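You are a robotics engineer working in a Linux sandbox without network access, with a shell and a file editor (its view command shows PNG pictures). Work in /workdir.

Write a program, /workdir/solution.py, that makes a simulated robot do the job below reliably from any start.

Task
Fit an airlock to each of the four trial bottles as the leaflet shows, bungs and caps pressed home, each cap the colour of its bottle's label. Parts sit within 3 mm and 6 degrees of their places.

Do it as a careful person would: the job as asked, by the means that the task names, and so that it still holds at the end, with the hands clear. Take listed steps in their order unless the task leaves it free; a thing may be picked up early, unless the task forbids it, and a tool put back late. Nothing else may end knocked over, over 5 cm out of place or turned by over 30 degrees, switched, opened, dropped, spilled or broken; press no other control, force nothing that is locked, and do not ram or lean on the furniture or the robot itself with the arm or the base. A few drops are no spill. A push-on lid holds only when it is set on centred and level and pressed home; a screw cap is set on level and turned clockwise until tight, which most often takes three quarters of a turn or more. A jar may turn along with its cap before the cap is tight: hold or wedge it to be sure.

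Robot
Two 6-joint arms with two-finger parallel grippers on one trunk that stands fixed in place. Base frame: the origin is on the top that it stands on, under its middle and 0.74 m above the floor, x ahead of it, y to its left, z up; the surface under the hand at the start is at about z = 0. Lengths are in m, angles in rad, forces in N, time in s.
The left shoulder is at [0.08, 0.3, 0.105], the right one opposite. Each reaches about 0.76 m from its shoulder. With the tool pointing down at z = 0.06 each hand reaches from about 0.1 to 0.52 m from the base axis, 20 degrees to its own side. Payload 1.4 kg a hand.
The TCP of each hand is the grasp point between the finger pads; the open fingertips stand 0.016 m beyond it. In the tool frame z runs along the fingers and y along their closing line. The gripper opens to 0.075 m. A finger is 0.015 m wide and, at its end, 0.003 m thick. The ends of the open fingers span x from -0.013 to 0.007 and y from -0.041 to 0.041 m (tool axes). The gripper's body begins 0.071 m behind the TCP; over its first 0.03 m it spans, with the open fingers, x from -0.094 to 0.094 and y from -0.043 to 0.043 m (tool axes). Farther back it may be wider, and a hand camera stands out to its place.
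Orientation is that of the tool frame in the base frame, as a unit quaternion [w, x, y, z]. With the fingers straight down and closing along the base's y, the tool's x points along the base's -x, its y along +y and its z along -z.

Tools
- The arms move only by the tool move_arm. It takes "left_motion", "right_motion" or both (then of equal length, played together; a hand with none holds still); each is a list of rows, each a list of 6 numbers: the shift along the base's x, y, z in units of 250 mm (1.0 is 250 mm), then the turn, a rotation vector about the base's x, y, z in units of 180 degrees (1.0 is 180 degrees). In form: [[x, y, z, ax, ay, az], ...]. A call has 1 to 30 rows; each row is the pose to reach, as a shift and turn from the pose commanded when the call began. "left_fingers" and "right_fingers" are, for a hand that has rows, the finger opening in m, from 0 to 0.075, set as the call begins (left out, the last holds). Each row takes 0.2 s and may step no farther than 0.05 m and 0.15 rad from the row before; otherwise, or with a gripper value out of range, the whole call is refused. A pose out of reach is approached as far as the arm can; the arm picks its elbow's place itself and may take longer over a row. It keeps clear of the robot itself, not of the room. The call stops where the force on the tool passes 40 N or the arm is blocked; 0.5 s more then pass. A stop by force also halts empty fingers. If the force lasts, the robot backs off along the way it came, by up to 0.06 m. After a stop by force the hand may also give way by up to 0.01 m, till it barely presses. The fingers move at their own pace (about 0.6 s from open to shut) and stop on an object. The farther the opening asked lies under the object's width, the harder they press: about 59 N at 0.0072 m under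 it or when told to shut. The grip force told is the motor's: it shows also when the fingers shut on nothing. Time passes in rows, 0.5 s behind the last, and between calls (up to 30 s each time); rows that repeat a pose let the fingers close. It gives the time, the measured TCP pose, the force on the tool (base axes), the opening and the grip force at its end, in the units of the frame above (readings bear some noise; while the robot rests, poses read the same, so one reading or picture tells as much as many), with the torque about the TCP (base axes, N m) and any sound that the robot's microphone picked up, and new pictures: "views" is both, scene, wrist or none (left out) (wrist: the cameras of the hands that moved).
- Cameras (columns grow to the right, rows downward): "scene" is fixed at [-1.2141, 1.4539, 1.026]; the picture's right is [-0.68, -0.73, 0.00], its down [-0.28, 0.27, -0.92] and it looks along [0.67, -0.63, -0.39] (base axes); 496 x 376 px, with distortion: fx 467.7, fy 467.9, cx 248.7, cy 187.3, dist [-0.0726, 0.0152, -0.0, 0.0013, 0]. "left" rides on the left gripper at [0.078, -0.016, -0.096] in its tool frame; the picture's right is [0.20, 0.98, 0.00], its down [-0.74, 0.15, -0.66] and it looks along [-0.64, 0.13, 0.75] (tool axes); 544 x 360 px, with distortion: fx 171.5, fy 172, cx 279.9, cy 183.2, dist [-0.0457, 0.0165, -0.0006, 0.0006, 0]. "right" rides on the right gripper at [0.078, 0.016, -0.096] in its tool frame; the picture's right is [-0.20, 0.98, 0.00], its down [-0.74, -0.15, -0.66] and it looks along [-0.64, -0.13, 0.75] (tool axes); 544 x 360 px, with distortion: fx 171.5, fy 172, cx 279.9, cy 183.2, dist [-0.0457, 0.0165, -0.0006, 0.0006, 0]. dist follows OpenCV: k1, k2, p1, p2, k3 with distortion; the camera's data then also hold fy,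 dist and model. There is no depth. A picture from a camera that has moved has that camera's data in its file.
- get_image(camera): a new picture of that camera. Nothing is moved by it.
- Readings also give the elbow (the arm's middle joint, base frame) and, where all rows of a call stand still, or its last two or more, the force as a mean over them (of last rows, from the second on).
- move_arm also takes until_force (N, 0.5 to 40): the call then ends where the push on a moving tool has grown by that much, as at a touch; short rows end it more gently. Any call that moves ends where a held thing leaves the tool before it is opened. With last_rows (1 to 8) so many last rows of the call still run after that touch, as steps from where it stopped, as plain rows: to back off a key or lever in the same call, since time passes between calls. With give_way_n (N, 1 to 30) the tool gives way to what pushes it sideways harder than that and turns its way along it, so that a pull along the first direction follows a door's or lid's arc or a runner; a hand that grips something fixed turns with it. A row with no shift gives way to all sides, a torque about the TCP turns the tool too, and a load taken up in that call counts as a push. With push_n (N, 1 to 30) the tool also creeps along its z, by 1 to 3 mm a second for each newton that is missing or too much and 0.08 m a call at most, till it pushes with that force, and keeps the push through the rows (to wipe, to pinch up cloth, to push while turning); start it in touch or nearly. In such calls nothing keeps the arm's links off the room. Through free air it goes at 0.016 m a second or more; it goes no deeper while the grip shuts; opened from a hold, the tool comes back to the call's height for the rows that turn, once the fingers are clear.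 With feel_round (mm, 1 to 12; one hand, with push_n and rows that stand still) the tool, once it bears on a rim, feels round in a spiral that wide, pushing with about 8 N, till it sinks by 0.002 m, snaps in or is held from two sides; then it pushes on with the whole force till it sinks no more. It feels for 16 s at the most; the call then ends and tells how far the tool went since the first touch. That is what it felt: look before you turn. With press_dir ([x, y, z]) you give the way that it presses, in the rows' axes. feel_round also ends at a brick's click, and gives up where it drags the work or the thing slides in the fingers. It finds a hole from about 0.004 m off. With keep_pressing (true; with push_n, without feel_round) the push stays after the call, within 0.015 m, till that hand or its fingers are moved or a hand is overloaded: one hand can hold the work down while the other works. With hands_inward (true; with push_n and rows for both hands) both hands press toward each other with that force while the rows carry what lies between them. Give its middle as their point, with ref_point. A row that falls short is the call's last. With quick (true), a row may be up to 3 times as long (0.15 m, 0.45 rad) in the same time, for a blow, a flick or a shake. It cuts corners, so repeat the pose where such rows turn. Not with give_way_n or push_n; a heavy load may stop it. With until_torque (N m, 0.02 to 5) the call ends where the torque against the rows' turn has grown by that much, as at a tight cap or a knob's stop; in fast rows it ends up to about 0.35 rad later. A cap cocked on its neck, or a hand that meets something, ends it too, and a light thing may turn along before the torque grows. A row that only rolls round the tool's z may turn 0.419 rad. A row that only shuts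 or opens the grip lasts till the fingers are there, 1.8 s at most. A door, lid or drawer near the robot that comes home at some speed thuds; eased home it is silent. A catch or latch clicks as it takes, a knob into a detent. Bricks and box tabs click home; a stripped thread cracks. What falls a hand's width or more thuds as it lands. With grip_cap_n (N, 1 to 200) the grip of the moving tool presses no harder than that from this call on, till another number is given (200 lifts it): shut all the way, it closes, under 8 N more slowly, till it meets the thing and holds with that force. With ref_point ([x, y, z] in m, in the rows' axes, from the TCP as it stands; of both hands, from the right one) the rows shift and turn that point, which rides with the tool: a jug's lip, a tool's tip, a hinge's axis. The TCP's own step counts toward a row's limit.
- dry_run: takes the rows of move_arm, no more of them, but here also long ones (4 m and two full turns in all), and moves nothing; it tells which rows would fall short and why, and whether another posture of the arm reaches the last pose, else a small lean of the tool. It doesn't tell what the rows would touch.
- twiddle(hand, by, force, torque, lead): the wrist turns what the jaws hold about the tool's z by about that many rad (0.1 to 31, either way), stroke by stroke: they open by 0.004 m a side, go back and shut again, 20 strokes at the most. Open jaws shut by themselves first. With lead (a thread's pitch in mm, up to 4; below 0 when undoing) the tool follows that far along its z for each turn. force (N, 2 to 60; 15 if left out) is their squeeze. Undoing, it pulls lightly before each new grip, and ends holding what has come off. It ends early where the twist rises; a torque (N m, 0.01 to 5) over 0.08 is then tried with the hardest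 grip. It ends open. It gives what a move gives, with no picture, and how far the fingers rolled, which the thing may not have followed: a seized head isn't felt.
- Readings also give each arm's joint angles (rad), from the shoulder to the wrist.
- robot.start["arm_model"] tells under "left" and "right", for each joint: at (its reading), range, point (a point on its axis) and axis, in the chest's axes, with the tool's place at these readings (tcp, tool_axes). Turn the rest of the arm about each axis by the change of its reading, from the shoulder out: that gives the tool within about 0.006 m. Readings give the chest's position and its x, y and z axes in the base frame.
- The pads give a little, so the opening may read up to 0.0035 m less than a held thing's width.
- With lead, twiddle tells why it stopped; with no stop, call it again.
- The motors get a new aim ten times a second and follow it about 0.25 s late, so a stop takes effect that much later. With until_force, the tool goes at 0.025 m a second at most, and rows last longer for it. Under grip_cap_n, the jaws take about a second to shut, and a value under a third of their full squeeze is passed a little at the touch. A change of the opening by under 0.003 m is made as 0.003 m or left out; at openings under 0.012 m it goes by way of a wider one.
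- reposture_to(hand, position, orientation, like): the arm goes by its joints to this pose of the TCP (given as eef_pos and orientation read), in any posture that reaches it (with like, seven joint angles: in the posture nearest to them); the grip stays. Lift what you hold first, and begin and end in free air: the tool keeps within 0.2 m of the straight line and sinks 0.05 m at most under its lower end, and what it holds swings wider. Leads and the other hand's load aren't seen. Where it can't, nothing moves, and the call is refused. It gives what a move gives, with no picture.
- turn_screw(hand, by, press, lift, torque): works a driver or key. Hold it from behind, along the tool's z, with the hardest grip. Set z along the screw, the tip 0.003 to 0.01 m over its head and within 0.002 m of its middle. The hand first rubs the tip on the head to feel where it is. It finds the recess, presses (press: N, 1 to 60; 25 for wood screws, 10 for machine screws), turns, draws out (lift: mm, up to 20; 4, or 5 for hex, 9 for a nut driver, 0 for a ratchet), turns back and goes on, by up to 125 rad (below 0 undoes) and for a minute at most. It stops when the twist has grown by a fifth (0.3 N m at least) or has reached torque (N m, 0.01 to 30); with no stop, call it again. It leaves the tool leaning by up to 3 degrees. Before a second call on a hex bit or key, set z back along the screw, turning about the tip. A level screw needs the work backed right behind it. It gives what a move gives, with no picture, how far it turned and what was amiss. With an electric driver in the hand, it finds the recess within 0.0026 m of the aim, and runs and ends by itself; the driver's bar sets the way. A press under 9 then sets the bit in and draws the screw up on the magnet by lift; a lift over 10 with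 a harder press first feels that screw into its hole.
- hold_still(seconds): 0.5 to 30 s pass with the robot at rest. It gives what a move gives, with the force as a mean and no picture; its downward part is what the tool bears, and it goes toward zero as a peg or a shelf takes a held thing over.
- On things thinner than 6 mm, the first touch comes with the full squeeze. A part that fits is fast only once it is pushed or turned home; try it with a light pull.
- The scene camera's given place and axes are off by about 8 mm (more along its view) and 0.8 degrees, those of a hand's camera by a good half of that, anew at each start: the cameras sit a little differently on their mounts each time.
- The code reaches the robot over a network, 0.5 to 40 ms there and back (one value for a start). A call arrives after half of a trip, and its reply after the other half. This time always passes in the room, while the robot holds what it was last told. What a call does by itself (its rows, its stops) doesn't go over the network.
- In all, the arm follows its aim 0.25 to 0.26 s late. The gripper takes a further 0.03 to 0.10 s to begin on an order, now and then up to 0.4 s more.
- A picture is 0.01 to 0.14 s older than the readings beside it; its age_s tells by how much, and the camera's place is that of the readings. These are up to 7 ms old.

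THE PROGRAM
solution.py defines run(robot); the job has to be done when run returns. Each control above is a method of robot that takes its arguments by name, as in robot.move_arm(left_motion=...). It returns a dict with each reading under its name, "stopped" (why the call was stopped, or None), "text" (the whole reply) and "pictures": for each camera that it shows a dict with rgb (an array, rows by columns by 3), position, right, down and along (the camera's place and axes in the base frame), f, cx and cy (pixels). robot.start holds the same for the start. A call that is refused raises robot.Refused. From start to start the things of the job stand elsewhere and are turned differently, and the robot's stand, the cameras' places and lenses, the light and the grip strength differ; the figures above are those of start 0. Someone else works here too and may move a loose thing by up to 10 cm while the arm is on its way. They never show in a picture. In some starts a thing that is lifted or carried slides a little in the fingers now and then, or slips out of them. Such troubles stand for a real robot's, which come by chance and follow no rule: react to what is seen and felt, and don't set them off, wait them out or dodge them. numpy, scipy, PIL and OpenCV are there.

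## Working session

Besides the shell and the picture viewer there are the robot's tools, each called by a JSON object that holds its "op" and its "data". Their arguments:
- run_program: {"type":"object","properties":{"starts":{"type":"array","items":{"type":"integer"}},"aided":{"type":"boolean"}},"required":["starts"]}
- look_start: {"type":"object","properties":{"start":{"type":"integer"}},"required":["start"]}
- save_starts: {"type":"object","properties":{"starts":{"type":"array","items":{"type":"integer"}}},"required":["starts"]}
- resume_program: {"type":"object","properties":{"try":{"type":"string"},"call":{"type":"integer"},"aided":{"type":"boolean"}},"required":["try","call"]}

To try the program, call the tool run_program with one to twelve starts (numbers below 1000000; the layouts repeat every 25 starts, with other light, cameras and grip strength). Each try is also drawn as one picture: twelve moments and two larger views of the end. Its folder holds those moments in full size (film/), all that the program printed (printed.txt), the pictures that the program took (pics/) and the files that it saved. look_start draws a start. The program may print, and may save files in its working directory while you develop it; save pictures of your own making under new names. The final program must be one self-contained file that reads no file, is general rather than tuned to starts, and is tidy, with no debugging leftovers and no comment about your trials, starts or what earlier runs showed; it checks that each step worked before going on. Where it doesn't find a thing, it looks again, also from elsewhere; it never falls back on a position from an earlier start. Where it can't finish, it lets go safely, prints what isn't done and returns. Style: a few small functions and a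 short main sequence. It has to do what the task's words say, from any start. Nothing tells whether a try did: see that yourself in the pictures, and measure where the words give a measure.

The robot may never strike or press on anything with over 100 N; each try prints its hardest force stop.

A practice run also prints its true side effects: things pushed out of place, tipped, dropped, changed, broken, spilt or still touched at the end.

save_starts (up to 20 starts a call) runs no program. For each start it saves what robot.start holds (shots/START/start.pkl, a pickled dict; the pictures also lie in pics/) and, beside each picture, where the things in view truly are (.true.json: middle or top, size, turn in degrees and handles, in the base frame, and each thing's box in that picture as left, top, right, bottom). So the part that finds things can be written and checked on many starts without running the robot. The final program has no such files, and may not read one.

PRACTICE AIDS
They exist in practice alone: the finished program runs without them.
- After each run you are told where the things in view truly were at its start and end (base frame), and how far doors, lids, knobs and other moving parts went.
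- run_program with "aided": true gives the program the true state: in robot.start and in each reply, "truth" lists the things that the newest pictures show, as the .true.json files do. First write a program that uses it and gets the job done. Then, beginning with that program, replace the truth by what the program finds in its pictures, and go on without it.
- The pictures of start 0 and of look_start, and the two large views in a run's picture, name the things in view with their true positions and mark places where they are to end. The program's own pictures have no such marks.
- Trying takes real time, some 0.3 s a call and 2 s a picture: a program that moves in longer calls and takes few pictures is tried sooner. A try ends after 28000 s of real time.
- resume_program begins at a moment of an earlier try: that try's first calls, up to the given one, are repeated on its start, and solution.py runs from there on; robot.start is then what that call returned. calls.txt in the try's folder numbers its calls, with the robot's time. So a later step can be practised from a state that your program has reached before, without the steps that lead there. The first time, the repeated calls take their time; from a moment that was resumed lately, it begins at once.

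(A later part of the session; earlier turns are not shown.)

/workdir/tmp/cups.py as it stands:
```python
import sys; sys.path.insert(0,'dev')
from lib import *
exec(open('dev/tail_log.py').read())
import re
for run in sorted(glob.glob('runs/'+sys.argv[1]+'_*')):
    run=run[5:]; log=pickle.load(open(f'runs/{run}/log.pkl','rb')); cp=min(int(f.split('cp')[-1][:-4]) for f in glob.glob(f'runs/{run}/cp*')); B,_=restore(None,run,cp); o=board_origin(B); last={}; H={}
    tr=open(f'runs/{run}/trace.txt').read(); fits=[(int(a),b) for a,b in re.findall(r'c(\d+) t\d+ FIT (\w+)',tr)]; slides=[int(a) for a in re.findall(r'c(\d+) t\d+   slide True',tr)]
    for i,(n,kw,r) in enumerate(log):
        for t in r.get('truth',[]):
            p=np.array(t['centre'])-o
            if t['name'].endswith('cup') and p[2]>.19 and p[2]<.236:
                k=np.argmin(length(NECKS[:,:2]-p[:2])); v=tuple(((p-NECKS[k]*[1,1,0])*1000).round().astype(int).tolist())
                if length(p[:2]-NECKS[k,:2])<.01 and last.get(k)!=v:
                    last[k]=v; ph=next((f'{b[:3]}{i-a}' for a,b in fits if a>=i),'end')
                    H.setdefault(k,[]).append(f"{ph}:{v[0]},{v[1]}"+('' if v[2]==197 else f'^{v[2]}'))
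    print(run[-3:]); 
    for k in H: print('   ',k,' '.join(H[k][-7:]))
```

{"op": "run_program", "data": {"starts": [101,102,104,106,111,117,121,122,103,107,113,119], "aided": true}}

```text
start 101: the program ran to its end; ended at 1061 s after 547 calls; force stops 0; side effects: none; picture: runs/029_start101/film.png
truly, at the start (base frame, m): airlock body middle [0.395, 0.275, 0.056], turned -90.0 degrees; inner cup middle [0.306, -0.349, 0.01], turned -177.0 degrees; airlock body middle [0.328, 0.407, 0.026], turned 2.0 degrees; inner cup middle [0.514, -0.315, 0.028], turned 51.0 degrees; airlock body middle [0.498, 0.44, 0.046], turned -153.0 degrees; inner cup middle [0.541, -0.235, 0.01], turned -93.0 degrees; airlock body middle [0.348, 0.328, 0.026], turned -6.0 degrees; inner cup middle [0.466, -0.301, 0.028], turned 178.0 degrees; bored bung middle [0.494, 0.38, 0.025], turned 150.0 degrees; red airlock cap middle [0.316, -0.231, 0.017], turned -146.0 degrees; bored bung middle [0.298, 0.356, 0.025], turned 89.0 degrees; bored bung middle [0.219, 0.408, 0.025], turned -36.0 degrees; green airlock cap middle [0.247, -0.242, 0.017], turned -116.0 degrees; bored bung middle [0.421, 0.409, 0.025], turned 25.0 degrees; blue airlock cap middle [0.391, -0.188, 0.017], turned -166.0 degrees; black work board middle [0.355, 0.05, 0.018], turned -90.0 degrees
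truly, at the end (base frame, m): airlock body middle [0.295, 0.01, 0.181], turned -102.0 degrees; inner cup middle [0.295, 0.09, 0.197], turned -14.0 degrees; airlock body middle [0.295, 0.09, 0.181], turned 146.0 degrees; inner cup middle [0.295, -0.068, 0.197], turned 93.0 degrees; airlock body middle [0.295, -0.07, 0.181], turned -159.0 degrees; inner cup middle [0.293, 0.011, 0.197], turned 39.0 degrees; airlock body middle [0.295, 0.17, 0.181], turned 53.0 degrees; inner cup middle [0.295, 0.169, 0.197], turned 167.0 degrees; bored bung middle [0.295, 0.09, 0.146], turned -18.0 degrees; red airlock cap middle [0.295, 0.17, 0.224], turned -174.0 degrees; bored bung middle [0.295, 0.17, 0.146], turned -11.0 degrees; yellow airlock cap middle [0.295, 0.09, 0.224], turned 178.0 degrees; bored bung middle [0.295, -0.07, 0.146], turned -112.0 degrees; green airlock cap middle [0.295, 0.01, 0.224], turned -14.0 degrees; bored bung middle [0.295, 0.01, 0.146], turned -120.0 degrees; blue airlock cap middle [0.295, -0.07, 0.224], turned -144.0 degrees
calls 547 time 1061 cpu 104 fitted 16

start 102: the program ran to its end; ended at 1044 s after 543 calls; force stops 0; side effects: none; picture: runs/029_start102/film.png
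truly, at the start (base frame, m): airlock body middle [0.395, 0.225, 0.056], turned -90.0 degrees; inner cup middle [0.357, -0.373, 0.028], turned 55.0 degrees; airlock body middle [0.362, 0.352, 0.026], turned 14.0 degrees; inner cup middle [0.506, -0.399, 0.01], turned 179.0 degrees; airlock body middle [0.32, 0.272, 0.026], turned 77.0 degrees; inner cup middle [0.228, -0.354, 0.028], turned -77.0 degrees; airlock body middle [0.529, 0.258, 0.017], turned -78.0 degrees; inner cup middle [0.433, -0.359, 0.028], turned 91.0 degrees; bored bung middle [0.213, 0.205, 0.025], turned 45.0 degrees; red airlock cap middle [0.409, -0.299, 0.017], turned 176.0 degrees; bored bung middle [0.458, 0.354, 0.025], turned -39.0 degrees; yellow airlock cap middle [0.523, -0.329, 0.014], turned 87.0 degrees; bored bung middle [0.219, 0.127, 0.025], turned 179.0 degrees; green airlock cap middle [0.206, -0.127, 0.017], turned 124.0 degrees; bored bung middle [0.222, 0.348, 0.025], turned 47.0 degrees; blue airlock cap middle [0.303, -0.3, 0.017], turned 17.0 degrees
truly, at the end (base frame, m): airlock body middle [0.295, -0.12, 0.181], turned -31.0 degrees; inner cup middle [0.294, -0.041, 0.197], turned 155.0 degrees; airlock body middle [0.295, -0.04, 0.181], turned 115.0 degrees; inner cup middle [0.294, 0.122, 0.197], turned -92.0 degrees; airlock body middle [0.295, 0.04, 0.181], turned -160.0 degrees; inner cup middle [0.294, 0.042, 0.197], turned 25.0 degrees; airlock body middle [0.295, 0.12, 0.181], turned 144.0 degrees; inner cup middle [0.294, -0.118, 0.197], turned 180.0 degrees; bored bung middle [0.295, 0.04, 0.146], turned -56.0 degrees; red airlock cap middle [0.295, 0.12, 0.224], turned -169.0 degrees; bored bung middle [0.295, -0.04, 0.146], turned -149.0 degrees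; yellow airlock cap middle [0.295, 0.04, 0.224], turned 142.0 degrees; bored bung middle [0.295, 0.12, 0.146], turned 91.0 degrees; green airlock cap middle [0.295, -0.04, 0.224], turned -167.0 degrees; bored bung middle [0.295, -0.12, 0.146], turned 14.0 degrees; blue airlock cap middle [0.295, -0.12, 0.224], turned 41.0 degrees
calls 543 time 1044 cpu 61 fitted 16

start 104: the program ran to its end; ended at 999 s after 508 calls; force stops 0; side effects: none; picture: runs/029_start104/film.png
truly, at the start (base frame, m): inner cup middle [0.393, -0.339, 0.028], turned -88.0 degrees; airlock body middle [0.48, 0.294, 0.026], turned 65.0 degrees; inner cup middle [0.535, -0.311, 0.01], turned 83.0 degrees; airlock body middle [0.336, 0.184, 0.026], turned 2.0 degrees; inner cup middle [0.317, -0.326, 0.028], turned -143.0 degrees; airlock body middle [0.418, 0.334, 0.025], turned -14.0 degrees; inner cup middle [0.462, -0.375, 0.028], turned -46.0 degrees; bored bung middle [0.325, 0.352, 0.015], turned -12.0 degrees; red airlock cap middle [0.339, -0.41, 0.017], turned -113.0 degrees; bored bung middle [0.333, 0.264, 0.025], turned -124.0 degrees; yellow airlock cap middle [0.201, -0.216, 0.017], turned 92.0 degrees; bored bung middle [0.177, 0.196, 0.015], turned 90.0 degrees; green airlock cap middle [0.418, -0.437, 0.014], turned -18.0 degrees; bored bung middle [0.236, 0.325, 0.025], turned -55.0 degrees; blue airlock cap middle [0.235, -0.336, 0.017], turned 36.0 degrees; yeast trial stand middle [0.295, -0.05, 0.078], turned -90.0 degrees
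truly, at the end (base frame, m): airlock body middle [0.295, -0.17, 0.181], turned 93.0 degrees; inner cup middle [0.296, -0.09, 0.197], turned 72.0 degrees; airlock body middle [0.295, -0.01, 0.181], turned 77.0 degrees; inner cup middle [0.294, 0.071, 0.197], turned 24.0 degrees; airlock body middle [0.295, 0.07, 0.181], turned 4.0 degrees; inner cup middle [0.294, -0.01, 0.197], turned -113.0 degrees; airlock body middle [0.295, -0.09, 0.181], turned -63.0 degrees; inner cup middle [0.292, -0.169, 0.197], turned 92.0 degrees; bored bung middle [0.295, -0.01, 0.146], turned -129.0 degrees; red airlock cap middle [0.295, 0.07, 0.224], turned -39.0 degrees; bored bung middle [0.295, -0.09, 0.146], turned -163.0 degrees; yellow airlock cap middle [0.295, -0.01, 0.224], turned -173.0 degrees; bored bung middle [0.295, 0.07, 0.146], turned -46.0 degrees; green airlock cap middle [0.295, -0.09, 0.224], turned 143.0 degrees; bored bung middle [0.295, -0.17, 0.146], turned -179.0 degrees; blue airlock cap middle [0.295, -0.17, 0.224], turned 121.0 degrees
calls 508 time 999 cpu 61 fitted 16

start 106: the program ran to its end; ended at 1100 s after 588 calls; force stops 0; side effects: none; picture: runs/029_start106/film.png
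truly, at the start (base frame, m): airlock body middle [0.215, 0.416, 0.026], turned 65.0 degrees; inner cup middle [0.387, -0.19, 0.028], turned 146.0 degrees; airlock body middle [0.306, 0.408, 0.026], turned 3.0 degrees; inner cup middle [0.309, -0.18, 0.028], turned -85.0 degrees; airlock body middle [0.177, 0.279, 0.017], turned -101.0 degrees; inner cup middle [0.286, -0.224, 0.028], turned 163.0 degrees; airlock body middle [0.497, 0.368, 0.026], turned -120.0 degrees; inner cup middle [0.218, -0.064, 0.028], turned 59.0 degrees; bored bung middle [0.364, 0.448, 0.015], turned -148.0 degrees; red airlock cap middle [0.465, -0.175, 0.017], turned -90.0 degrees; bored bung middle [0.329, 0.291, 0.025], turned -101.0 degrees; yellow airlock cap middle [0.243, -0.32, 0.017], turned 39.0 degrees; bored bung middle [0.417, 0.459, 0.016], turned -180.0 degrees; green airlock cap middle [0.483, -0.296, 0.017], turned -144.0 degrees; bored bung middle [0.201, 0.161, 0.025], turned -71.0 degrees; blue airlock cap middle [0.404, -0.253, 0.017], turned -128.0 degrees
truly, at the end (base frame, m): airlock body middle [0.295, 0.01, 0.181], turned 92.0 degrees; inner cup middle [0.293, 0.01, 0.197], turned -134.0 degrees; airlock body middle [0.295, -0.07, 0.181], turned 95.0 degrees; inner cup middle [0.295, 0.093, 0.197], turned -145.0 degrees; airlock body middle [0.295, 0.17, 0.181], turned -101.0 degrees; inner cup middle [0.294, -0.07, 0.197], turned -167.0 degrees; airlock body middle [0.295, 0.09, 0.181], turned 8.0 degrees; inner cup middle [0.293, 0.169, 0.197], turned 65.0 degrees; bored bung middle [0.295, 0.09, 0.146], turned 168.0 degrees; red airlock cap middle [0.295, 0.17, 0.224], turned 10.0 degrees; bored bung middle [0.295, 0.01, 0.146], turned -22.0 degrees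; yellow airlock cap middle [0.295, 0.09, 0.224], turned 155.0 degrees; bored bung middle [0.295, 0.17, 0.146], turned 114.0 degrees; green airlock cap middle [0.295, 0.01, 0.224], turned -89.0 degrees; bored bung middle [0.295, -0.07, 0.146], turned -100.0 degrees; blue airlock cap middle [0.295, -0.07, 0.224], turned -97.0 degrees
calls 588 time 1100 cpu 64 fitted 16

start 111: the program ran to its end; ended at 1098 s after 571 calls; force stops 0; side effects: none; picture: runs/029_start111/film.png
truly, at the start (base frame, m): airlock body middle [0.21, 0.321, 0.026], turned 35.0 degrees; inner cup middle [0.173, -0.115, 0.028], turned 73.0 degrees; airlock body middle [0.272, 0.307, 0.026], turned 66.0 degrees; inner cup middle [0.235, -0.403, 0.01], turned 171.0 degrees; airlock body middle [0.46, 0.48, 0.017], turned 163.0 degrees; inner cup middle [0.177, -0.407, 0.01], turned 173.0 degrees; airlock body middle [0.49, 0.313, 0.017], turned 122.0 degrees; inner cup middle [0.243, -0.235, 0.028], turned -36.0 degrees; bored bung middle [0.483, 0.259, 0.015], turned -97.0 degrees; red airlock cap middle [0.475, -0.326, 0.014], turned 162.0 degrees; bored bung middle [0.117, 0.106, 0.016], turned -83.0 degrees; yellow airlock cap middle [0.402, -0.23, 0.017], turned -71.0 degrees; bored bung middle [0.291, 0.248, 0.025], turned 0.0 degrees; green airlock cap middle [0.403, -0.348, 0.017], turned 153.0 degrees; bored bung middle [0.237, 0.403, 0.015], turned 171.0 degrees; blue airlock cap middle [0.289, -0.319, 0.017], turned -13.0 degrees
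truly, at the end (base frame, m): airlock body middle [0.245, -0.04, 0.181], turned 69.0 degrees; inner cup middle [0.246, -0.041, 0.197], turned 150.0 degrees; airlock body middle [0.245, -0.12, 0.181], turned 53.0 degrees; inner cup middle [0.245, 0.041, 0.197], turned -129.0 degrees; airlock body middle [0.245, 0.12, 0.181], turned 4.0 degrees; inner cup middle [0.242, 0.12, 0.197], turned -22.0 degrees; airlock body middle [0.245, 0.04, 0.181], turned -5.0 degrees; inner cup middle [0.245, -0.12, 0.197], turned -101.0 degrees; bored bung middle [0.245, 0.12, 0.146], turned 178.0 degrees; red airlock cap middle [0.245, 0.12, 0.224], turned -139.0 degrees; bored bung middle [0.245, 0.04, 0.146], turned 105.0 degrees; yellow airlock cap middle [0.245, 0.04, 0.224], turned -38.0 degrees; bored bung middle [0.245, -0.12, 0.146], turned 33.0 degrees; green airlock cap middle [0.245, -0.04, 0.224], turned -151.0 degrees; bored bung middle [0.245, -0.04, 0.146], turned 50.0 degrees; blue airlock cap middle [0.245, -0.12, 0.224], turned 70.0 degrees
calls 571 time 1098 cpu 71 fitted 16

start 117: the program ran to its end; ended at 1101 s after 551 calls; force stops 0; side effects: none; picture: runs/029_start117/film.png
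truly, at the start (base frame, m): airlock body middle [0.273, 0.321, 0.026], turned 47.0 degrees; inner cup middle [0.26, -0.152, 0.028], turned -121.0 degrees; airlock body middle [0.219, 0.41, 0.026], turned 32.0 degrees; inner cup middle [0.44, -0.355, 0.019], turned -48.0 degrees; airlock body middle [0.446, 0.436, 0.046], turned 117.0 degrees; inner cup middle [0.247, -0.234, 0.028], turned 108.0 degrees; airlock body middle [0.579, 0.319, 0.017], turned -63.0 degrees; inner cup middle [0.233, -0.314, 0.028], turned -15.0 degrees; bored bung middle [0.336, 0.378, 0.025], turned 171.0 degrees; red airlock cap middle [0.205, -0.065, 0.017], turned 67.0 degrees; yellow airlock cap middle [0.376, -0.179, 0.017], turned 95.0 degrees; bored bung middle [0.513, 0.365, 0.025], turned -98.0 degrees; green airlock cap middle [0.51, -0.296, 0.017], turned 15.0 degrees; bored bung middle [0.167, 0.326, 0.015], turned 128.0 degrees; blue airlock cap middle [0.331, -0.3, 0.017], turned -173.0 degrees; black work board middle [0.355, 0.05, 0.018], turned -90.0 degrees
truly, at the end (base frame, m): airlock body middle [0.295, 0.09, 0.181], turned 96.0 degrees; inner cup middle [0.293, 0.169, 0.197], turned -112.0 degrees; airlock body middle [0.295, 0.01, 0.181], turned -30.0 degrees; inner cup middle [0.292, 0.09, 0.197], turned 59.0 degrees; airlock body middle [0.295, -0.07, 0.181], turned 103.0 degrees; inner cup middle [0.296, 0.01, 0.197], turned 159.0 degrees; airlock body middle [0.295, 0.17, 0.181], turned -96.0 degrees; inner cup middle [0.293, -0.071, 0.197], turned 136.0 degrees; bored bung middle [0.295, -0.07, 0.146], turned 144.0 degrees; red airlock cap middle [0.295, 0.17, 0.224], turned 11.0 degrees; bored bung middle [0.295, 0.09, 0.146], turned 154.0 degrees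; yellow airlock cap middle [0.295, 0.09, 0.224], turned 59.0 degrees; bored bung middle [0.295, 0.01, 0.146], turned 154.0 degrees; green airlock cap middle [0.295, 0.01, 0.224], turned -24.0 degrees; bored bung middle [0.295, 0.17, 0.146], turned -120.0 degrees; blue airlock cap middle [0.295, -0.07, 0.224], turned -176.0 degrees
calls 551 time 1101 cpu 74 fitted 16

start 121: the program ran to its end; ended at 1067 s after 540 calls; force stops 0; side effects: none; picture: runs/029_start121/film.png
truly, at the start (base frame, m): airlock body middle [0.312, 0.342, 0.046], turned -14.0 degrees; inner cup middle [0.168, -0.251, 0.028], turned -29.0 degrees; airlock body middle [0.504, 0.261, 0.017], turned -49.0 degrees; inner cup middle [0.496, -0.435, 0.01], turned 80.0 degrees; airlock body middle [0.204, 0.218, 0.026], turned 134.0 degrees; inner cup middle [0.352, -0.455, 0.01], turned 177.0 degrees; airlock body middle [0.41, 0.343, 0.046], turned -53.0 degrees; inner cup middle [0.395, -0.27, 0.028], turned 168.0 degrees; bored bung middle [0.116, 0.034, 0.016], turned -85.0 degrees; red airlock cap middle [0.256, -0.405, 0.017], turned 135.0 degrees; bored bung middle [0.216, 0.292, 0.025], turned 67.0 degrees; yellow airlock cap middle [0.415, -0.378, 0.017], turned 149.0 degrees; bored bung middle [0.281, 0.198, 0.025], turned -143.0 degrees; green airlock cap middle [0.448, -0.311, 0.017], turned -110.0 degrees; bored bung middle [0.285, 0.281, 0.025], turned -173.0 degrees; blue airlock cap middle [0.214, -0.307, 0.017], turned 67.0 degrees
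truly, at the end (base frame, m): airlock body middle [0.245, -0.09, 0.181], turned -15.0 degrees; inner cup middle [0.244, -0.089, 0.197], turned 19.0 degrees; airlock body middle [0.245, 0.07, 0.181], turned -157.0 degrees; inner cup middle [0.243, 0.069, 0.197], turned -170.0 degrees; airlock body middle [0.245, -0.01, 0.181], turned 45.0 degrees; inner cup middle [0.245, -0.009, 0.197], turned -131.0 degrees; airlock body middle [0.245, -0.17, 0.181], turned 169.0 degrees; inner cup middle [0.244, -0.172, 0.197], turned -111.0 degrees; bored bung middle [0.245, 0.07, 0.146], turned 116.0 degrees; red airlock cap middle [0.245, 0.07, 0.224], turned 179.0 degrees; bored bung middle [0.245, -0.17, 0.146], turned 86.0 degrees; yellow airlock cap middle [0.245, -0.01, 0.224], turned -135.0 degrees; bored bung middle [0.245, -0.01, 0.146], turned -85.0 degrees; green airlock cap middle [0.245, -0.09, 0.224], turned -134.0 degrees; bored bung middle [0.245, -0.09, 0.146], turned 44.0 degrees; blue airlock cap middle [0.245, -0.17, 0.224], turned 27.0 degrees
calls 540 time 1066 cpu 79 fitted 16

start 122: the program ran to its end; ended at 1090 s after 580 calls; force stops 0; side effects: none; picture: runs/029_start122/film.png
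truly, at the start (base frame, m): airlock body middle [0.395, 0.275, 0.056], turned -90.0 degrees; inner cup middle [0.229, -0.253, 0.028], turned -26.0 degrees; airlock body middle [0.132, 0.238, 0.017], turned -3.0 degrees; inner cup middle [0.176, -0.062, 0.01], turned 93.0 degrees; airlock body middle [0.522, 0.376, 0.046], turned 69.0 degrees; inner cup middle [0.422, -0.328, 0.028], turned -57.0 degrees; airlock body middle [0.301, 0.406, 0.026], turned -50.0 degrees; inner cup middle [0.322, -0.194, 0.028], turned -19.0 degrees; bored bung middle [0.232, 0.286, 0.025], turned 85.0 degrees; red airlock cap middle [0.434, -0.17, 0.017], turned -53.0 degrees; bored bung middle [0.3, 0.276, 0.025], turned -168.0 degrees; yellow airlock cap middle [0.26, -0.309, 0.017], turned -48.0 degrees; bored bung middle [0.408, 0.406, 0.025], turned 89.0 degrees; green airlock cap middle [0.419, -0.241, 0.017], turned 134.0 degrees; blue airlock cap middle [0.504, -0.329, 0.014], turned -162.0 degrees; black work board middle [0.355, 0.05, 0.018], turned -90.0 degrees
truly, at the end (base frame, m): airlock body middle [0.295, 0.01, 0.181], turned -85.0 degrees; inner cup middle [0.296, 0.09, 0.197], turned -57.0 degrees; airlock body middle [0.295, 0.17, 0.181], turned -123.0 degrees; inner cup middle [0.293, 0.169, 0.197], turned -6.0 degrees; airlock body middle [0.295, -0.07, 0.181], turned 75.0 degrees; inner cup middle [0.296, -0.069, 0.197], turned 26.0 degrees; airlock body middle [0.295, 0.09, 0.181], turned 105.0 degrees; inner cup middle [0.293, 0.012, 0.197], turned -93.0 degrees; bored bung middle [0.295, 0.01, 0.146], turned 142.0 degrees; red airlock cap middle [0.295, 0.17, 0.224], turned -103.0 degrees; bored bung middle [0.295, 0.17, 0.146], turned -145.0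 degrees; yellow airlock cap middle [0.295, 0.09, 0.224], turned -22.0 degrees; bored bung middle [0.295, 0.09, 0.146], turned 63.0 degrees; green airlock cap middle [0.295, 0.01, 0.224], turned 146.0 degrees; bored bung middle [0.295, -0.07, 0.146], turned -77.0 degrees; blue airlock cap middle [0.295, -0.07, 0.224], turned -44.0 degrees
calls 580 time 1090 cpu 63 fitted 16

start 103: the program ran to its end; ended at 1030 s after 514 calls; force stops 0; side effects: none; picture: runs/029_start103/film.png
truly, at the start (base frame, m): airlock body middle [0.523, 0.321, 0.046], turned 179.0 degrees; inner cup middle [0.256, -0.265, 0.028], turned -17.0 degrees; airlock body middle [0.338, 0.347, 0.026], turned 140.0 degrees; inner cup middle [0.242, -0.358, 0.019], turned 143.0 degrees; airlock body middle [0.206, 0.267, 0.026], turned -40.0 degrees; inner cup middle [0.416, -0.353, 0.01], turned -6.0 degrees; airlock body middle [0.453, 0.383, 0.026], turned -99.0 degrees; inner cup middle [0.415, -0.218, 0.028], turned -52.0 degrees; bored bung middle [0.271, 0.452, 0.015], turned 172.0 degrees; red airlock cap middle [0.399, -0.278, 0.017], turned 115.0 degrees; bored bung middle [0.389, 0.457, 0.016], turned 128.0 degrees; yellow airlock cap middle [0.33, -0.315, 0.017], turned -84.0 degrees; bored bung middle [0.261, 0.27, 0.025], turned -5.0 degrees; bored bung middle [0.222, 0.427, 0.025], turned -94.0 degrees; blue airlock cap middle [0.314, -0.179, 0.017], turned 102.0 degrees; black work board middle [0.355, 0.05, 0.018], turned -90.0 degrees
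truly, at the end (base frame, m): airlock body middle [0.295, -0.07, 0.181], turned 139.0 degrees; inner cup middle [0.293, 0.09, 0.197], turned -41.0 degrees; airlock body middle [0.295, 0.09, 0.181], turned 78.0 degrees; airlock body middle [0.295, 0.01, 0.181], turned 86.0 degrees; inner cup middle [0.294, 0.17, 0.197], turned 42.0 degrees; airlock body middle [0.295, 0.17, 0.181], turned 83.0 degrees; inner cup middle [0.294, -0.07, 0.197], turned 97.0 degrees; bored bung middle [0.295, 0.17, 0.146], turned -21.0 degrees; red airlock cap middle [0.295, 0.17, 0.224], turned 99.0 degrees; bored bung middle [0.295, 0.01, 0.146], turned -65.0 degrees; yellow airlock cap middle [0.295, 0.09, 0.224], turned -18.0 degrees; bored bung middle [0.295, 0.09, 0.146], turned 75.0 degrees; bored bung middle [0.295, -0.07, 0.146], turned -114.0 degrees; blue airlock cap middle [0.295, -0.07, 0.224], turned 29.0 degrees; yeast trial stand middle [0.295, 0.05, 0.078], turned -90.0 degrees
calls 514 time 1030 cpu 58 fitted 16

start 107: the program ran to its end; ended at 1679 s after 851 calls; force stops 0; side effects: none; picture: runs/029_start107/film.png
truly, at the start (base frame, m): inner cup middle [0.198, -0.063, 0.028], turned 65.0 degrees; airlock body middle [0.421, 0.402, 0.026], turned -47.0 degrees; inner cup middle [0.275, -0.302, 0.028], turned 121.0 degrees; airlock body middle [0.465, 0.275, 0.056], turned -90.0 degrees; inner cup middle [0.407, -0.189, 0.028], turned 139.0 degrees; airlock body middle [0.321, 0.285, 0.026], turned -10.0 degrees; inner cup middle [0.229, -0.185, 0.028], turned -166.0 degrees; bored bung middle [0.259, 0.294, 0.025], turned 163.0 degrees; red airlock cap middle [0.208, -0.127, 0.017], turned -43.0 degrees; bored bung middle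 [0.281, 0.375, 0.025], turned -109.0 degrees; yellow airlock cap middle [0.41, -0.308, 0.017], turned -179.0 degrees; bored bung middle [0.537, 0.304, 0.015], turned 91.0 degrees; green airlock cap middle [0.511, -0.235, 0.017], turned -25.0 degrees; bored bung middle [0.466, 0.399, 0.025], turned 147.0 degrees; blue airlock cap middle [0.225, -0.233, 0.017], turned -96.0 degrees; black work board middle [0.355, 0.05, 0.018], turned -90.0 degrees
truly, at the end (base frame, m): airlock body middle [0.295, 0.01, 0.181], turned 117.0 degrees; inner cup middle [0.297, 0.091, 0.197], turned 78.0 degrees; airlock body middle [0.295, 0.09, 0.181], turned -117.0 degrees; inner cup middle [0.295, -0.072, 0.197], turned -120.0 degrees; airlock body middle [0.295, -0.07, 0.181], turned -82.0 degrees; inner cup middle [0.294, 0.012, 0.197], turned 146.0 degrees; airlock body middle [0.135, 0.211, 0.017], turned -69.0 degrees; inner cup middle [0.066, 0.013, 0.01], turned 149.0 degrees; bored bung middle [0.295, 0.01, 0.146], turned -142.0 degrees; red airlock cap middle [0.25, 0.2, 0.029], turned -76.0 degrees; bored bung middle [0.295, -0.07, 0.146], turned 163.0 degrees; yellow airlock cap middle [0.295, 0.09, 0.224], turned -108.0 degrees; bored bung middle [0.295, 0.17, 0.146], turned 10.0 degrees; green airlock cap middle [0.295, 0.01, 0.224], turned -65.0 degrees; bored bung middle [0.295, 0.09, 0.146], turned 103.0 degrees; blue airlock cap middle [0.295, -0.07, 0.224], turned -4.0 degrees
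calls 849 time 1679 cpu 136 fitted 15

start 113: the program ran to its end; ended at 1074 s after 561 calls; force stops 0; side effects: none; picture: runs/029_start113/film.png
truly, at the start (base frame, m): airlock body middle [0.252, 0.413, 0.026], turned 47.0 degrees; inner cup middle [0.226, -0.255, 0.028], turned 24.0 degrees; airlock body middle [0.375, 0.446, 0.017], turned 20.0 degrees; inner cup middle [0.461, -0.329, 0.028], turned -155.0 degrees; airlock body middle [0.31, 0.344, 0.026], turned -169.0 degrees; inner cup middle [0.215, -0.162, 0.028], turned 13.0 degrees; airlock body middle [0.447, 0.52, 0.017], turned -85.0 degrees; inner cup middle [0.308, -0.305, 0.028], turned -107.0 degrees; bored bung middle [0.217, 0.153, 0.025], turned 100.0 degrees; red airlock cap middle [0.188, -0.105, 0.014], turned -140.0 degrees; bored bung middle [0.513, 0.383, 0.025], turned -5.0 degrees; yellow airlock cap middle [0.471, -0.199, 0.017], turned -64.0 degrees; bored bung middle [0.297, 0.269, 0.025], turned 58.0 degrees; green airlock cap middle [0.333, -0.243, 0.017], turned -25.0 degrees; bored bung middle [0.312, 0.447, 0.015], turned -5.0 degrees; blue airlock cap middle [0.514, -0.304, 0.017], turned -2.0 degrees
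truly, at the end (base frame, m): airlock body middle [0.295, 0.169, 0.181], turned 14.0 degrees; inner cup middle [0.296, 0.089, 0.197], turned -16.0 degrees; airlock body middle [0.295, 0.089, 0.181], turned -116.0 degrees; inner cup middle [0.292, 0.01, 0.197], turned 16.0 degrees; airlock body middle [0.295, 0.01, 0.181], turned 88.0 degrees; inner cup middle [0.295, -0.071, 0.197], turned 113.0 degrees; airlock body middle [0.295, -0.07, 0.181], turned 29.0 degrees; inner cup middle [0.293, 0.171, 0.197], turned 145.0 degrees; bored bung middle [0.295, 0.01, 0.146], turned -38.0 degrees; red airlock cap middle [0.295, 0.169, 0.224], turned 148.0 degrees; bored bung middle [0.295, -0.07, 0.146], turned -124.0 degrees; yellow airlock cap middle [0.295, 0.089, 0.224], turned -83.0 degrees; bored bung middle [0.295, 0.09, 0.146], turned 45.0 degrees; green airlock cap middle [0.295, 0.01, 0.224], turned 32.0 degrees; bored bung middle [0.295, 0.17, 0.146], turned -164.0 degrees; blue airlock cap middle [0.295, -0.07, 0.224], turned -52.0 degrees
calls 561 time 1074 cpu 55 fitted 16

start 119: the program ran to its end; ended at 985 s after 511 calls; force stops 0; side effects: none; picture: runs/029_start119/film.png
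truly, at the start (base frame, m): airlock body middle [0.211, 0.105, 0.026], turned 144.0 degrees; inner cup middle [0.217, -0.247, 0.028], turned 53.0 degrees; airlock body middle [0.24, 0.31, 0.026], turned 175.0 degrees; inner cup middle [0.347, -0.273, 0.028], turned 122.0 degrees; inner cup middle [0.229, -0.41, 0.028], turned 128.0 degrees; airlock body middle [0.487, 0.329, 0.026], turned -22.0 degrees; inner cup middle [0.423, -0.413, 0.028], turned 132.0 degrees; bored bung middle [0.319, 0.203, 0.025], turned -30.0 degrees; red airlock cap middle [0.323, -0.399, 0.017], turned -28.0 degrees; bored bung middle [0.294, 0.297, 0.025], turned 52.0 degrees; yellow airlock cap middle [0.291, -0.299, 0.017], turned 82.0 degrees; bored bung middle [0.509, 0.234, 0.025], turned 1.0 degrees; green airlock cap middle [0.228, -0.327, 0.017], turned -152.0 degrees; blue airlock cap middle [0.458, -0.28, 0.017], turned -165.0 degrees; yeast trial stand middle [0.295, -0.05, 0.078], turned -90.0 degrees; black work board middle [0.355, -0.05, 0.018], turned -90.0 degrees
truly, at the end (base frame, m): airlock body middle [0.295, -0.01, 0.181], turned 95.0 degrees; inner cup middle [0.293, 0.07, 0.197], turned -15.0 degrees; airlock body middle [0.295, -0.17, 0.181], turned 55.0 degrees; inner cup middle [0.292, -0.009, 0.197], turned 49.0 degrees; airlock body middle [0.295, 0.07, 0.181], turned 91.0 degrees; inner cup middle [0.295, -0.088, 0.197], turned 111.0 degrees; airlock body middle [0.295, -0.09, 0.181], turned 95.0 degrees; inner cup middle [0.295, -0.169, 0.197], turned -86.0 degrees; bored bung middle [0.295, -0.01, 0.146], turned 90.0 degrees; red airlock cap middle [0.295, 0.07, 0.224], turned 18.0 degrees; bored bung middle [0.295, -0.17, 0.146], turned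 28.0 degrees; yellow airlock cap middle [0.295, -0.01, 0.224], turned 80.0 degrees; bored bung middle [0.295, -0.09, 0.146], turned -77.0 degrees; green airlock cap middle [0.295, -0.09, 0.224], turned -160.0 degrees; bored bung middle [0.295, 0.07, 0.146], turned -25.0 degrees; blue airlock cap middle [0.295, -0.17, 0.224], turned -145.0 degrees
calls 511 time 985 cpu 57 fitted 16
```

```bash
cd /workdir && PYTHONPATH=dev python3 dev/sum.py 029 2>&1 | cut -c1-200 | tail -40; PYTHONPATH=dev python3 tmp/cups.py 029 2>&1 | tail -60 | cut -c1-160
```

```text
Traceback (most recent call last):
  File "/workdir/dev/sum.py", line 2, in <module>
    from lib import *
  File "/workdir/dev/lib.py", line 3, in <module>
    from view import pics,montage
  File "/workdir/dev/view.py", line 1, in <module>
    import sys,pickle,cv2,numpy as np,glob
ModuleNotFoundError: No module named 'cv2'
Traceback (most recent call last):
  File "/workdir/tmp/cups.py", line 2, in <module>
    from lib import *
  File "/workdir/dev/lib.py", line 3, in <module>
    from view import pics,montage
  File "/workdir/dev/view.py", line 1, in <module>
    import sys,pickle,cv2,numpy as np,glob
ModuleNotFoundError: No module named 'cv2'
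```

```bash
cd /workdir && grep -v "view \|grab\|press" runs/029_start107/trace.txt | cut -c1-170 | head -150
```

```text
c56 t91   end 1.94 [  51.1 -237.9   28. ] [-0. -0.  1.]
c56 t91   end 2.01 [ -80.4 -348.1   28. ] [-0. -0.  1.]
c56 t91   end 0.45 [-157.3 -112.1   28. ] [-0.  0.  1.]
c56 t91   end 0.82 [-127.7 -234.1   28. ] [0. 0. 1.]
c56 t91   missing 22 []
c56 t91   missing 22 []
c56 t91 labels ['red', 'yellow', 'green', 'blue']
c56 t91 plan left bung [-72.7 325.9  24.5] tilt 0 pitch 30 merit 0.98 goal
c59 t109   close True 0.74 err [ 2.1  3.4 -0.5] tilt 0.0/0 true [-74. 325.  25.]
c68 t129   hand 2 0.79/0.86 [ 0.1 -0.4 -1.9  0.1] err [-1.2  0.6  0.4] tilt 4.0/1 true [ -57. -116.  183.]
c72 t136   slide True [-0.6 -0.7  1.5]/0 [-0.1 -0.4  1.4]/0
c78 t144 FIT bung True
c78 t144 plan left bung [-96.  247.1  24.5] tilt 0 pitch 30 merit 0.98 goal
c82 t152   close True 0.76 err [ 0.1  3.4 -0.4] tilt 0.2/0 true [-96. 244.  25.]
c91 t169   hand 2 0.56/0.67 [-2.2  0.4  1.9 -0.2] err [ 2.7 -3.1 -4.2] tilt 6.9/1 true [-57. -36. 183.]
c96 t179   slide True [ 1.2 -0.7 11.4]/3 [ 2.7 -4.4 -1.1]/-2
c103 t188 FIT bung True
c103 t188 plan left bung [111.4 350.2  24.5] tilt 0 pitch 30 merit 0.97 goal
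c107 t196   close True 0.58 err [-0.5  5.7 -0.5] tilt 0.0/0 true [111. 349.  25.]
c116 t213   hand 2 0.87/0.87 [0.2 0.6 1.5 0.1] err [-0.  -0.   0.7] tilt 2.2/1 true [-59.  39. 180.]
c121 t221   slide True [1.4 0.5 1.3]/3 [1.3 0.1 1.5]/1
c128 t230 FIT bung True
c128 t230 plan left bung [182.2 255.2  15.3] tilt 72 pitch 100 merit 0.43 DETOUR [  5.  420.   16.3]
c132 t240   close False 0.77 err [-0.5  2.9  1.1] tilt 89.9/74 true [182. 254.  15.]
c132 t240 plan left bung [181.5 256.9  16.1] tilt 90 pitch 110 merit 0.30 DETOUR [  5.  420.   16.3]
c135 t245   close True 0.74 err [0.3 2.6 1.1] tilt 89.9/74 true [182. 254.  15.]
c145 t264 plan left bung [  5.  420.   16.3] tilt 90 pitch -60 merit 0.86 goal
c149 t274   close False 0.74 err [3.  0.6 0.3] tilt 72.0/74 true [  6. 414.  15.]
c149 t274 plan left bung [  9.  414.6  15.3] tilt 72 pitch -40 merit 0.93 goal
c152 t276   close True 0.79 err [2.5 0.  0.5] tilt 71.8/74 true [  6. 414.  15.]
c162 t292   hand 2 1.32/1.41 [-0.4 -0.1  1.9 -0.8] err [0.2 0.8 0.5] tilt 2.8/5 true [-59. 117. 179.]
c169 t303   slide True [-0.1 -0.5  2.8]/1 [-0.  -0.8  2.2]/2
c175 t313 FIT bung True
c175 t313 plan left body [111.9 225.3  55. ] tilt 0 pitch 30 merit 0.98 goal
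c179 t325   close True 0.61 err [ 1.7  0.9 -1. ] tilt 0.2/0 true [110. 225.  56.]
c190 t351   hand 2 0.96/0.95 [ 0.8  0.2  0.7 -0.1] err [-0.   0.3  0.6] tilt 1.2/1 true [ -59. -119.  227.]
c194 t357   slide True [ 0.4  0.8 16.2]/1 [ 0.4 -0.2  1. ]/2
c199 t364 FIT body True
c199 t364 plan left body [-149.6  364.2   25.8] tilt 90 pitch -45 merit 0.87 goal
c203 t375   close True 0.47 err [-0.8  1.4 -0.1] tilt 90.0/90 true [-149.  364.   26.]
c214 t395   hand 2 1.28/1.30 [-0.5  0.2 -2.6 -0.7] err [0.3 0.9 0.1] tilt 1.3/1 true [-59. -37. 228.]
c222 t409   slide False [-2.8 -0.2 24.8]/5
c229 t431   hand 2 1.43/1.44 [-0.1 -0.3 -0.8 -4.7] err [-0.2 -1.1  1.1] tilt 5.3/5 true [-59. -36. 229.]
c236 t442   slide True [-0.3  0.1 12.5]/1 [ 0.1 -0.4  1.3]/2
c241 t451 FIT body True
c241 t451 plan left body [ 66.  355.5  25.8] tilt 90 pitch 90 merit 0.75 goal
c247 t469   close True 0.59 err [ 0.6  2.9 -0.2] tilt 90.1/90 true [ 66. 352.  26.]
c257 t491   hand 2 1.00/0.80 [-0.2  0.3  2.4 -1.1] err [-4.9 -3.4  0.7] tilt 3.9/1 true [-54.  44. 224.]
c263 t504   slide False [-0.4  0.4 23.3]/4 [ 0.3 -2.   9.1]/4
c264 t505 TROUBLE the left arm was held up: it fell short
c268 t516 TROUBLE the left arm was held up: it fell short
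c273 t527 plan left body [80. 45. 26.] tilt 90 pitch 80 merit 0.81 goal
c277 t532   close False 0.61 err [ 4.4 -1.6 -0.1] tilt 90.1/90 true [85. 50. 26.]
c277 t532 plan right body [89.4 48.4 25.9] tilt 90 pitch -45 merit 0.85 goal
c282 t548   close True 0.51 err [ 6.4  3.8 -0. ] tilt 90.0/90 true [85. 50. 26.]
c291 t568   hand 2 1.30/1.30 [ 0.9  0.4 -6.5 -0.2] err [ 0.4 -0.3  1.2] tilt 1.5/1 true [-67.  40. 228.]
c294 t570   hand 2 1.32/1.34 [-0.5  0.1  0.3 -0.3] err [-0.4  0.   1.1] tilt 1.1/0 true [-65.  44. 219.]
c301 t584   slide False [-0.  -1.  22.2]/4
c304 t585   hand 2 1.35/1.35 [-0.3  0.1  0.4  0. ] err [-0.1  0.6 -0.9] tilt 0.9/1 true [-60.  39. 219.]
c309 t593   slide True [ 0.9 -1.1 12.7]/1 [ 0.5 -0.6  0.2]/0
c314 t601 FIT body True
c314 t601 plan left body [-34.1 237.2  26. ] tilt 90 pitch -80 merit 0.36 goal
c320 t620   close True 0.62 err [-0.3  1.4  0. ] tilt 89.8/90 true [-34. 235.  26.]
c332 t650   hand 2 0.92/0.90 [ 1.4  0.1  0.3 -1.9] err [12.5 -7.8  0.8] tilt 3.4/5 true [-73. 129. 227.]
c338 t661   slide True [-1.   0.5 25.3]/4 [-0.  -1.2  1.4]/-0
c343 t670 FIT body True
c343 t670 plan right cup [  51.1 -237.9   28. ] tilt 0 pitch 45 merit 0.92 goal
c349 t681 TROUBLE the cup is not where it was seen
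c353 t684   end 1.19 [  99.7 -206.9   28. ] [-0. -0.  1.]
c353 t684   missing 2 []
c353 t684 plan right cup [ -80.4 -348.1   28. ] tilt 0 pitch 45 merit 0.92 goal
c356 t692   close True 0.79 err [-0.1  2.1 -0. ] tilt 0.2/0 true [ -80. -352.   28.]
c367 t719   hand 2 1.38/1.37 [-0.6 -0.1  0.7  0. ] err [-0.7 -0.5  0.4] tilt 0.1/0 true [ -63. -120.  267.]
c373 t730   slide True [-0.  -0.  17.2]/2 [0.3 0.4 0.7]/2
c374 t731   home [-0.  -0.1 -0. ] [ -59.  -120.2  216.7] err [ 0.9 -0.4 -0.3] tilt 0.2/0 true [ -60. -120.  217.]
c378 t736   drop True err [ 0.9  0.6 19.7] tilt 0.2/0 true [ -60. -121.  197.]
c381 t739 FIT cup True
c381 t739 plan right cup [-127.7 -234.1   28. ] tilt 0 pitch 45 merit 0.92 goal
c384 t746   close False 0.49 err [-0.4  7.   2.9] tilt 29.3/0 true [-126. -235.   28.]
c384 t746   end 1.42 [-126.4 -228.    30.9] [-0.1  0.5 -0.9]
c384 t746 plan right cup [  99.7 -206.9   28. ] tilt 0 pitch 45 merit 0.92 goal
c388 t752   close True 0.50 err [ 1.2  1.8 -0. ] tilt 0.1/0 true [  97. -210.   28.]
c398 t776   hand 2 0.96/0.96 [ 0.5 -0.4 -2.1 -0.2] err [ 0.1 -0.2  0.3] tilt 1.4/1 true [-61. -40. 270.]
c403 t785   slide True [ 0.3 -0.3 17.7]/2 [ 0.1 -0.   0.7]/2
c404 t786   home [-0.2 -0.3  0.4] [-60.9 -40.9 221. ] err [-0.1 -1.2  0.4] tilt 0.2/1 true [-61. -40. 221.]
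c408 t791   drop True err [-1.1 -2.2 24.4] tilt 0.2/0 true [-60. -39. 197.]
c411 t794 FIT cup True
c411 t794 plan right cup [-157.3 -112.1   28. ] tilt 0 pitch 45 merit 0.91 goal
c414 t799   close True 0.73 err [-0.2  0.2 -0. ] tilt 0.4/0 true [-157. -113.   28.]
c414 t799   end 0.82 [-157.2 -112.8   28. ] [-0. -0.  1.]
c414 t799 plan right cup [-157.2 -112.8   28. ] tilt 0 pitch 45 merit 0.91 goal
c417 t803   close True 0.68 err [-0.7  0.5 -0. ] tilt 0.2/0 true [-157. -113.   28.]
c427 t825   hand 2 0.81/0.83 [ 0.7 -0.4  1.6  0.4] err [-0.6 -1.4 -1.8] tilt 1.0/2 true [-61.  41. 268.]
c432 t834   slide True [ 0.   0.2 18.3]/1 [-0.1 -0.4  0.1]/-1
c434 t837   home [-0.2  0.1  0.1] [-58.8  38.3 217.3] err [-0.1 -2.6 -0.7] tilt 0.2/2 true [-59.  41. 218.]
c438 t842   drop True err [-0.1 -2.6 20.3] tilt 0.2/0 true [-59.  41. 197.]
c441 t845 FIT cup True
c441 t845 plan right cup [-126.4 -228.    30.9] tilt 151 pitch 120 merit 0.20 DETOUR [ -40. -270.   20.]
c445 t860   close False 0.70 err [0.6 0.8 0. ] tilt 179.9/0 true [-126. -235.   28.]
c445 t860 plan right cup [-125.4 -234.2   28. ] tilt 180 pitch 140 merit 0.15 DETOUR [ -40. -270.   20.]
c448 t871   close True 0.83 err [0.1 1.4 0. ] tilt 179.8/0 true [-126. -235.   28.]
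c459 t898 plan right cup [ -40. -270.   20.] tilt 90 pitch 80 merit 0.66 goal
c463 t903   close True 0.83 err [-0.6  0.9  1. ] tilt 90.1/89 true [ -39. -270.   19.]
c472 t926   hand 2 0.80/0.82 [ 1.3 -0.2 -1.6  0.3] err [1.4 0.7 0.6] tilt 11.2/178 true [-62. 118. 272.]
c477 t935   slide True [-0.5 -0.1 17.2]/1 [-0.3 -0.2  0.9]/1
c478 t936   home [-0.   0.1  1.2] [-61.1 119.9 217.4] err [ 0.9 -0.   0.6] tilt 0.2/179 true [-62. 120. 218.]
c482 t941   drop True err [-2.1 79.  21.6] tilt 0.2/0 true [-59.  41. 197.]
c485 t945 FIT cup True
c485 t945 plan left blue [-130.1 -279.7   16.5] tilt 0 pitch 35 merit 0.95 goal
c492 t966   close False 0.68 err [-2.2 -8.4 -0.4] tilt 0.1/0 true [-130. -283.   17.]
c492 t966 plan right blue [-132.2 -291.4   16.6] tilt 0 pitch 35 merit 0.95 goal
c498 t982   close False 0.73 err [-0.9  1.2 -0.4] tilt 0.2/0 true [-130. -283.   17.]
c498 t982 plan right blue [-130.9 -281.8   16.6] tilt 0 pitch 35 merit 0.95 goal
c501 t985   close True 0.82 err [-0.8  1.2 -0.4] tilt 0.2/0 true [-130. -283.   17.]
c510 t1004   hand 2 1.80/1.79 [ 0.2 -0.1 -0.4  0.6] err [-0.7 -0.9  0.5] tilt 1.1/1 true [ -58. -121.  254.]
c515 t1012   slide True [ 0.1 -0.1  1.4]/2 [0.6 0.2 1.5]/2
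c521 t1020 FIT blue True
c521 t1020 plan right green [ 156.  -283.8   16.5] tilt 0 pitch 35 merit 0.95 goal
c525 t1027   close True 0.84 err [ 1.4 -0.1 -0.4] tilt 0.2/0 true [ 156. -285.   17.]
c536 t1053   hand 2 1.44/1.45 [-0.2  0.  -3.   0.6] err [ 0.1 -0.4  0.2] tilt 0.9/1 true [-61. -40. 258.]
c541 t1062   slide True [0.  0.1 2. ]/0 [ 0.9 -1.   1.4]/-1
c546 t1068 FIT green True
c546 t1068 plan right yellow [  56.5 -357.1   16.5] tilt 0 pitch 40 merit 0.93 goal
c550 t1075   close True 0.84 err [ 0.6 -0.1 -0.5] tilt 0.1/0 true [  55. -358.   17.]
c561 t1101   hand 2 1.29/1.30 [-0.7 -0.2 -0.4  0.2] err [-0.   0.4 -0.2] tilt 0.7/0 true [-58.  39. 254.]
c569 t1115   slide True [ 0.5  1.6 11.3]/3 [0.9 0.7 1. ]/-0
c575 t1124 FIT yellow True
c575 t1124 plan left red [-145.6 -176.1   16.5] tilt 0 pitch 30 merit 0.96 goal
c581 t1140   close False 0.49 err [-2.5 -4.9 -0.4] tilt 0.1/0 true [-147. -177.   17.]
c581 t1140 plan left red [-149.5 -181.9   16.6] tilt 0 pitch 30 merit 0.96 goal
c584 t1142   close True 0.56 err [-2.2 -4.6 -0.4] tilt 0.1/0 true [-147. -177.   17.]
c595 t1166   hand 2 1.15/1.16 [ 1.2 -0.1 -1.7  0.5] err [-1.1  0.9 -0.2] tilt 1.5/1 true [-59. 119. 256.]
c599 t1173   slide True [-0.1  0.1  0.4]/1 [-0.2  0.5  0.8]/0
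c606 t1185 TROUBLE the left arm was held up: row 1 steps farther than a row can; nothing moved
c613 t1200   missing 2 []
c613 t1200 plan left red [-127.2  130.2   16.5] tilt 0 pitch 45 merit 0.91 goal
c620 t1220   close True 0.80 err [ 2.  -4.2 -0.5] tilt 0.1/180 true [-127.  133.   17.]
c630 t1240   hand 2 1.18/1.19 [-2.2 -0.2  0.3  1. ] err [-1.3  1.1  1. ] tilt 1.8/180 true [-60. 118. 254.]
c635 t1249   slide True [ 0.3 -0.1  1.8]/0 [-0.6 -0.1  0.5]/1
c642 t1261 TROUBLE the left arm was held up: row 1 steps farther than a row can; nothing moved
c650 t1273   missing 2 ['red']
c652 t1278   missing 3 ['red']
c652 t1278   missing 3 ['red']
c655 t1283   missing 4 ['red']
c658 t1288   missing 5 ['red']
c660 t1292   missing 6 ['red']
c662 t1296   missing 7 ['red']
c665 t1302   missing 8 ['red']
c667 t1304   missing 9 ['red']
c669 t1310   missing 10 ['red']
```

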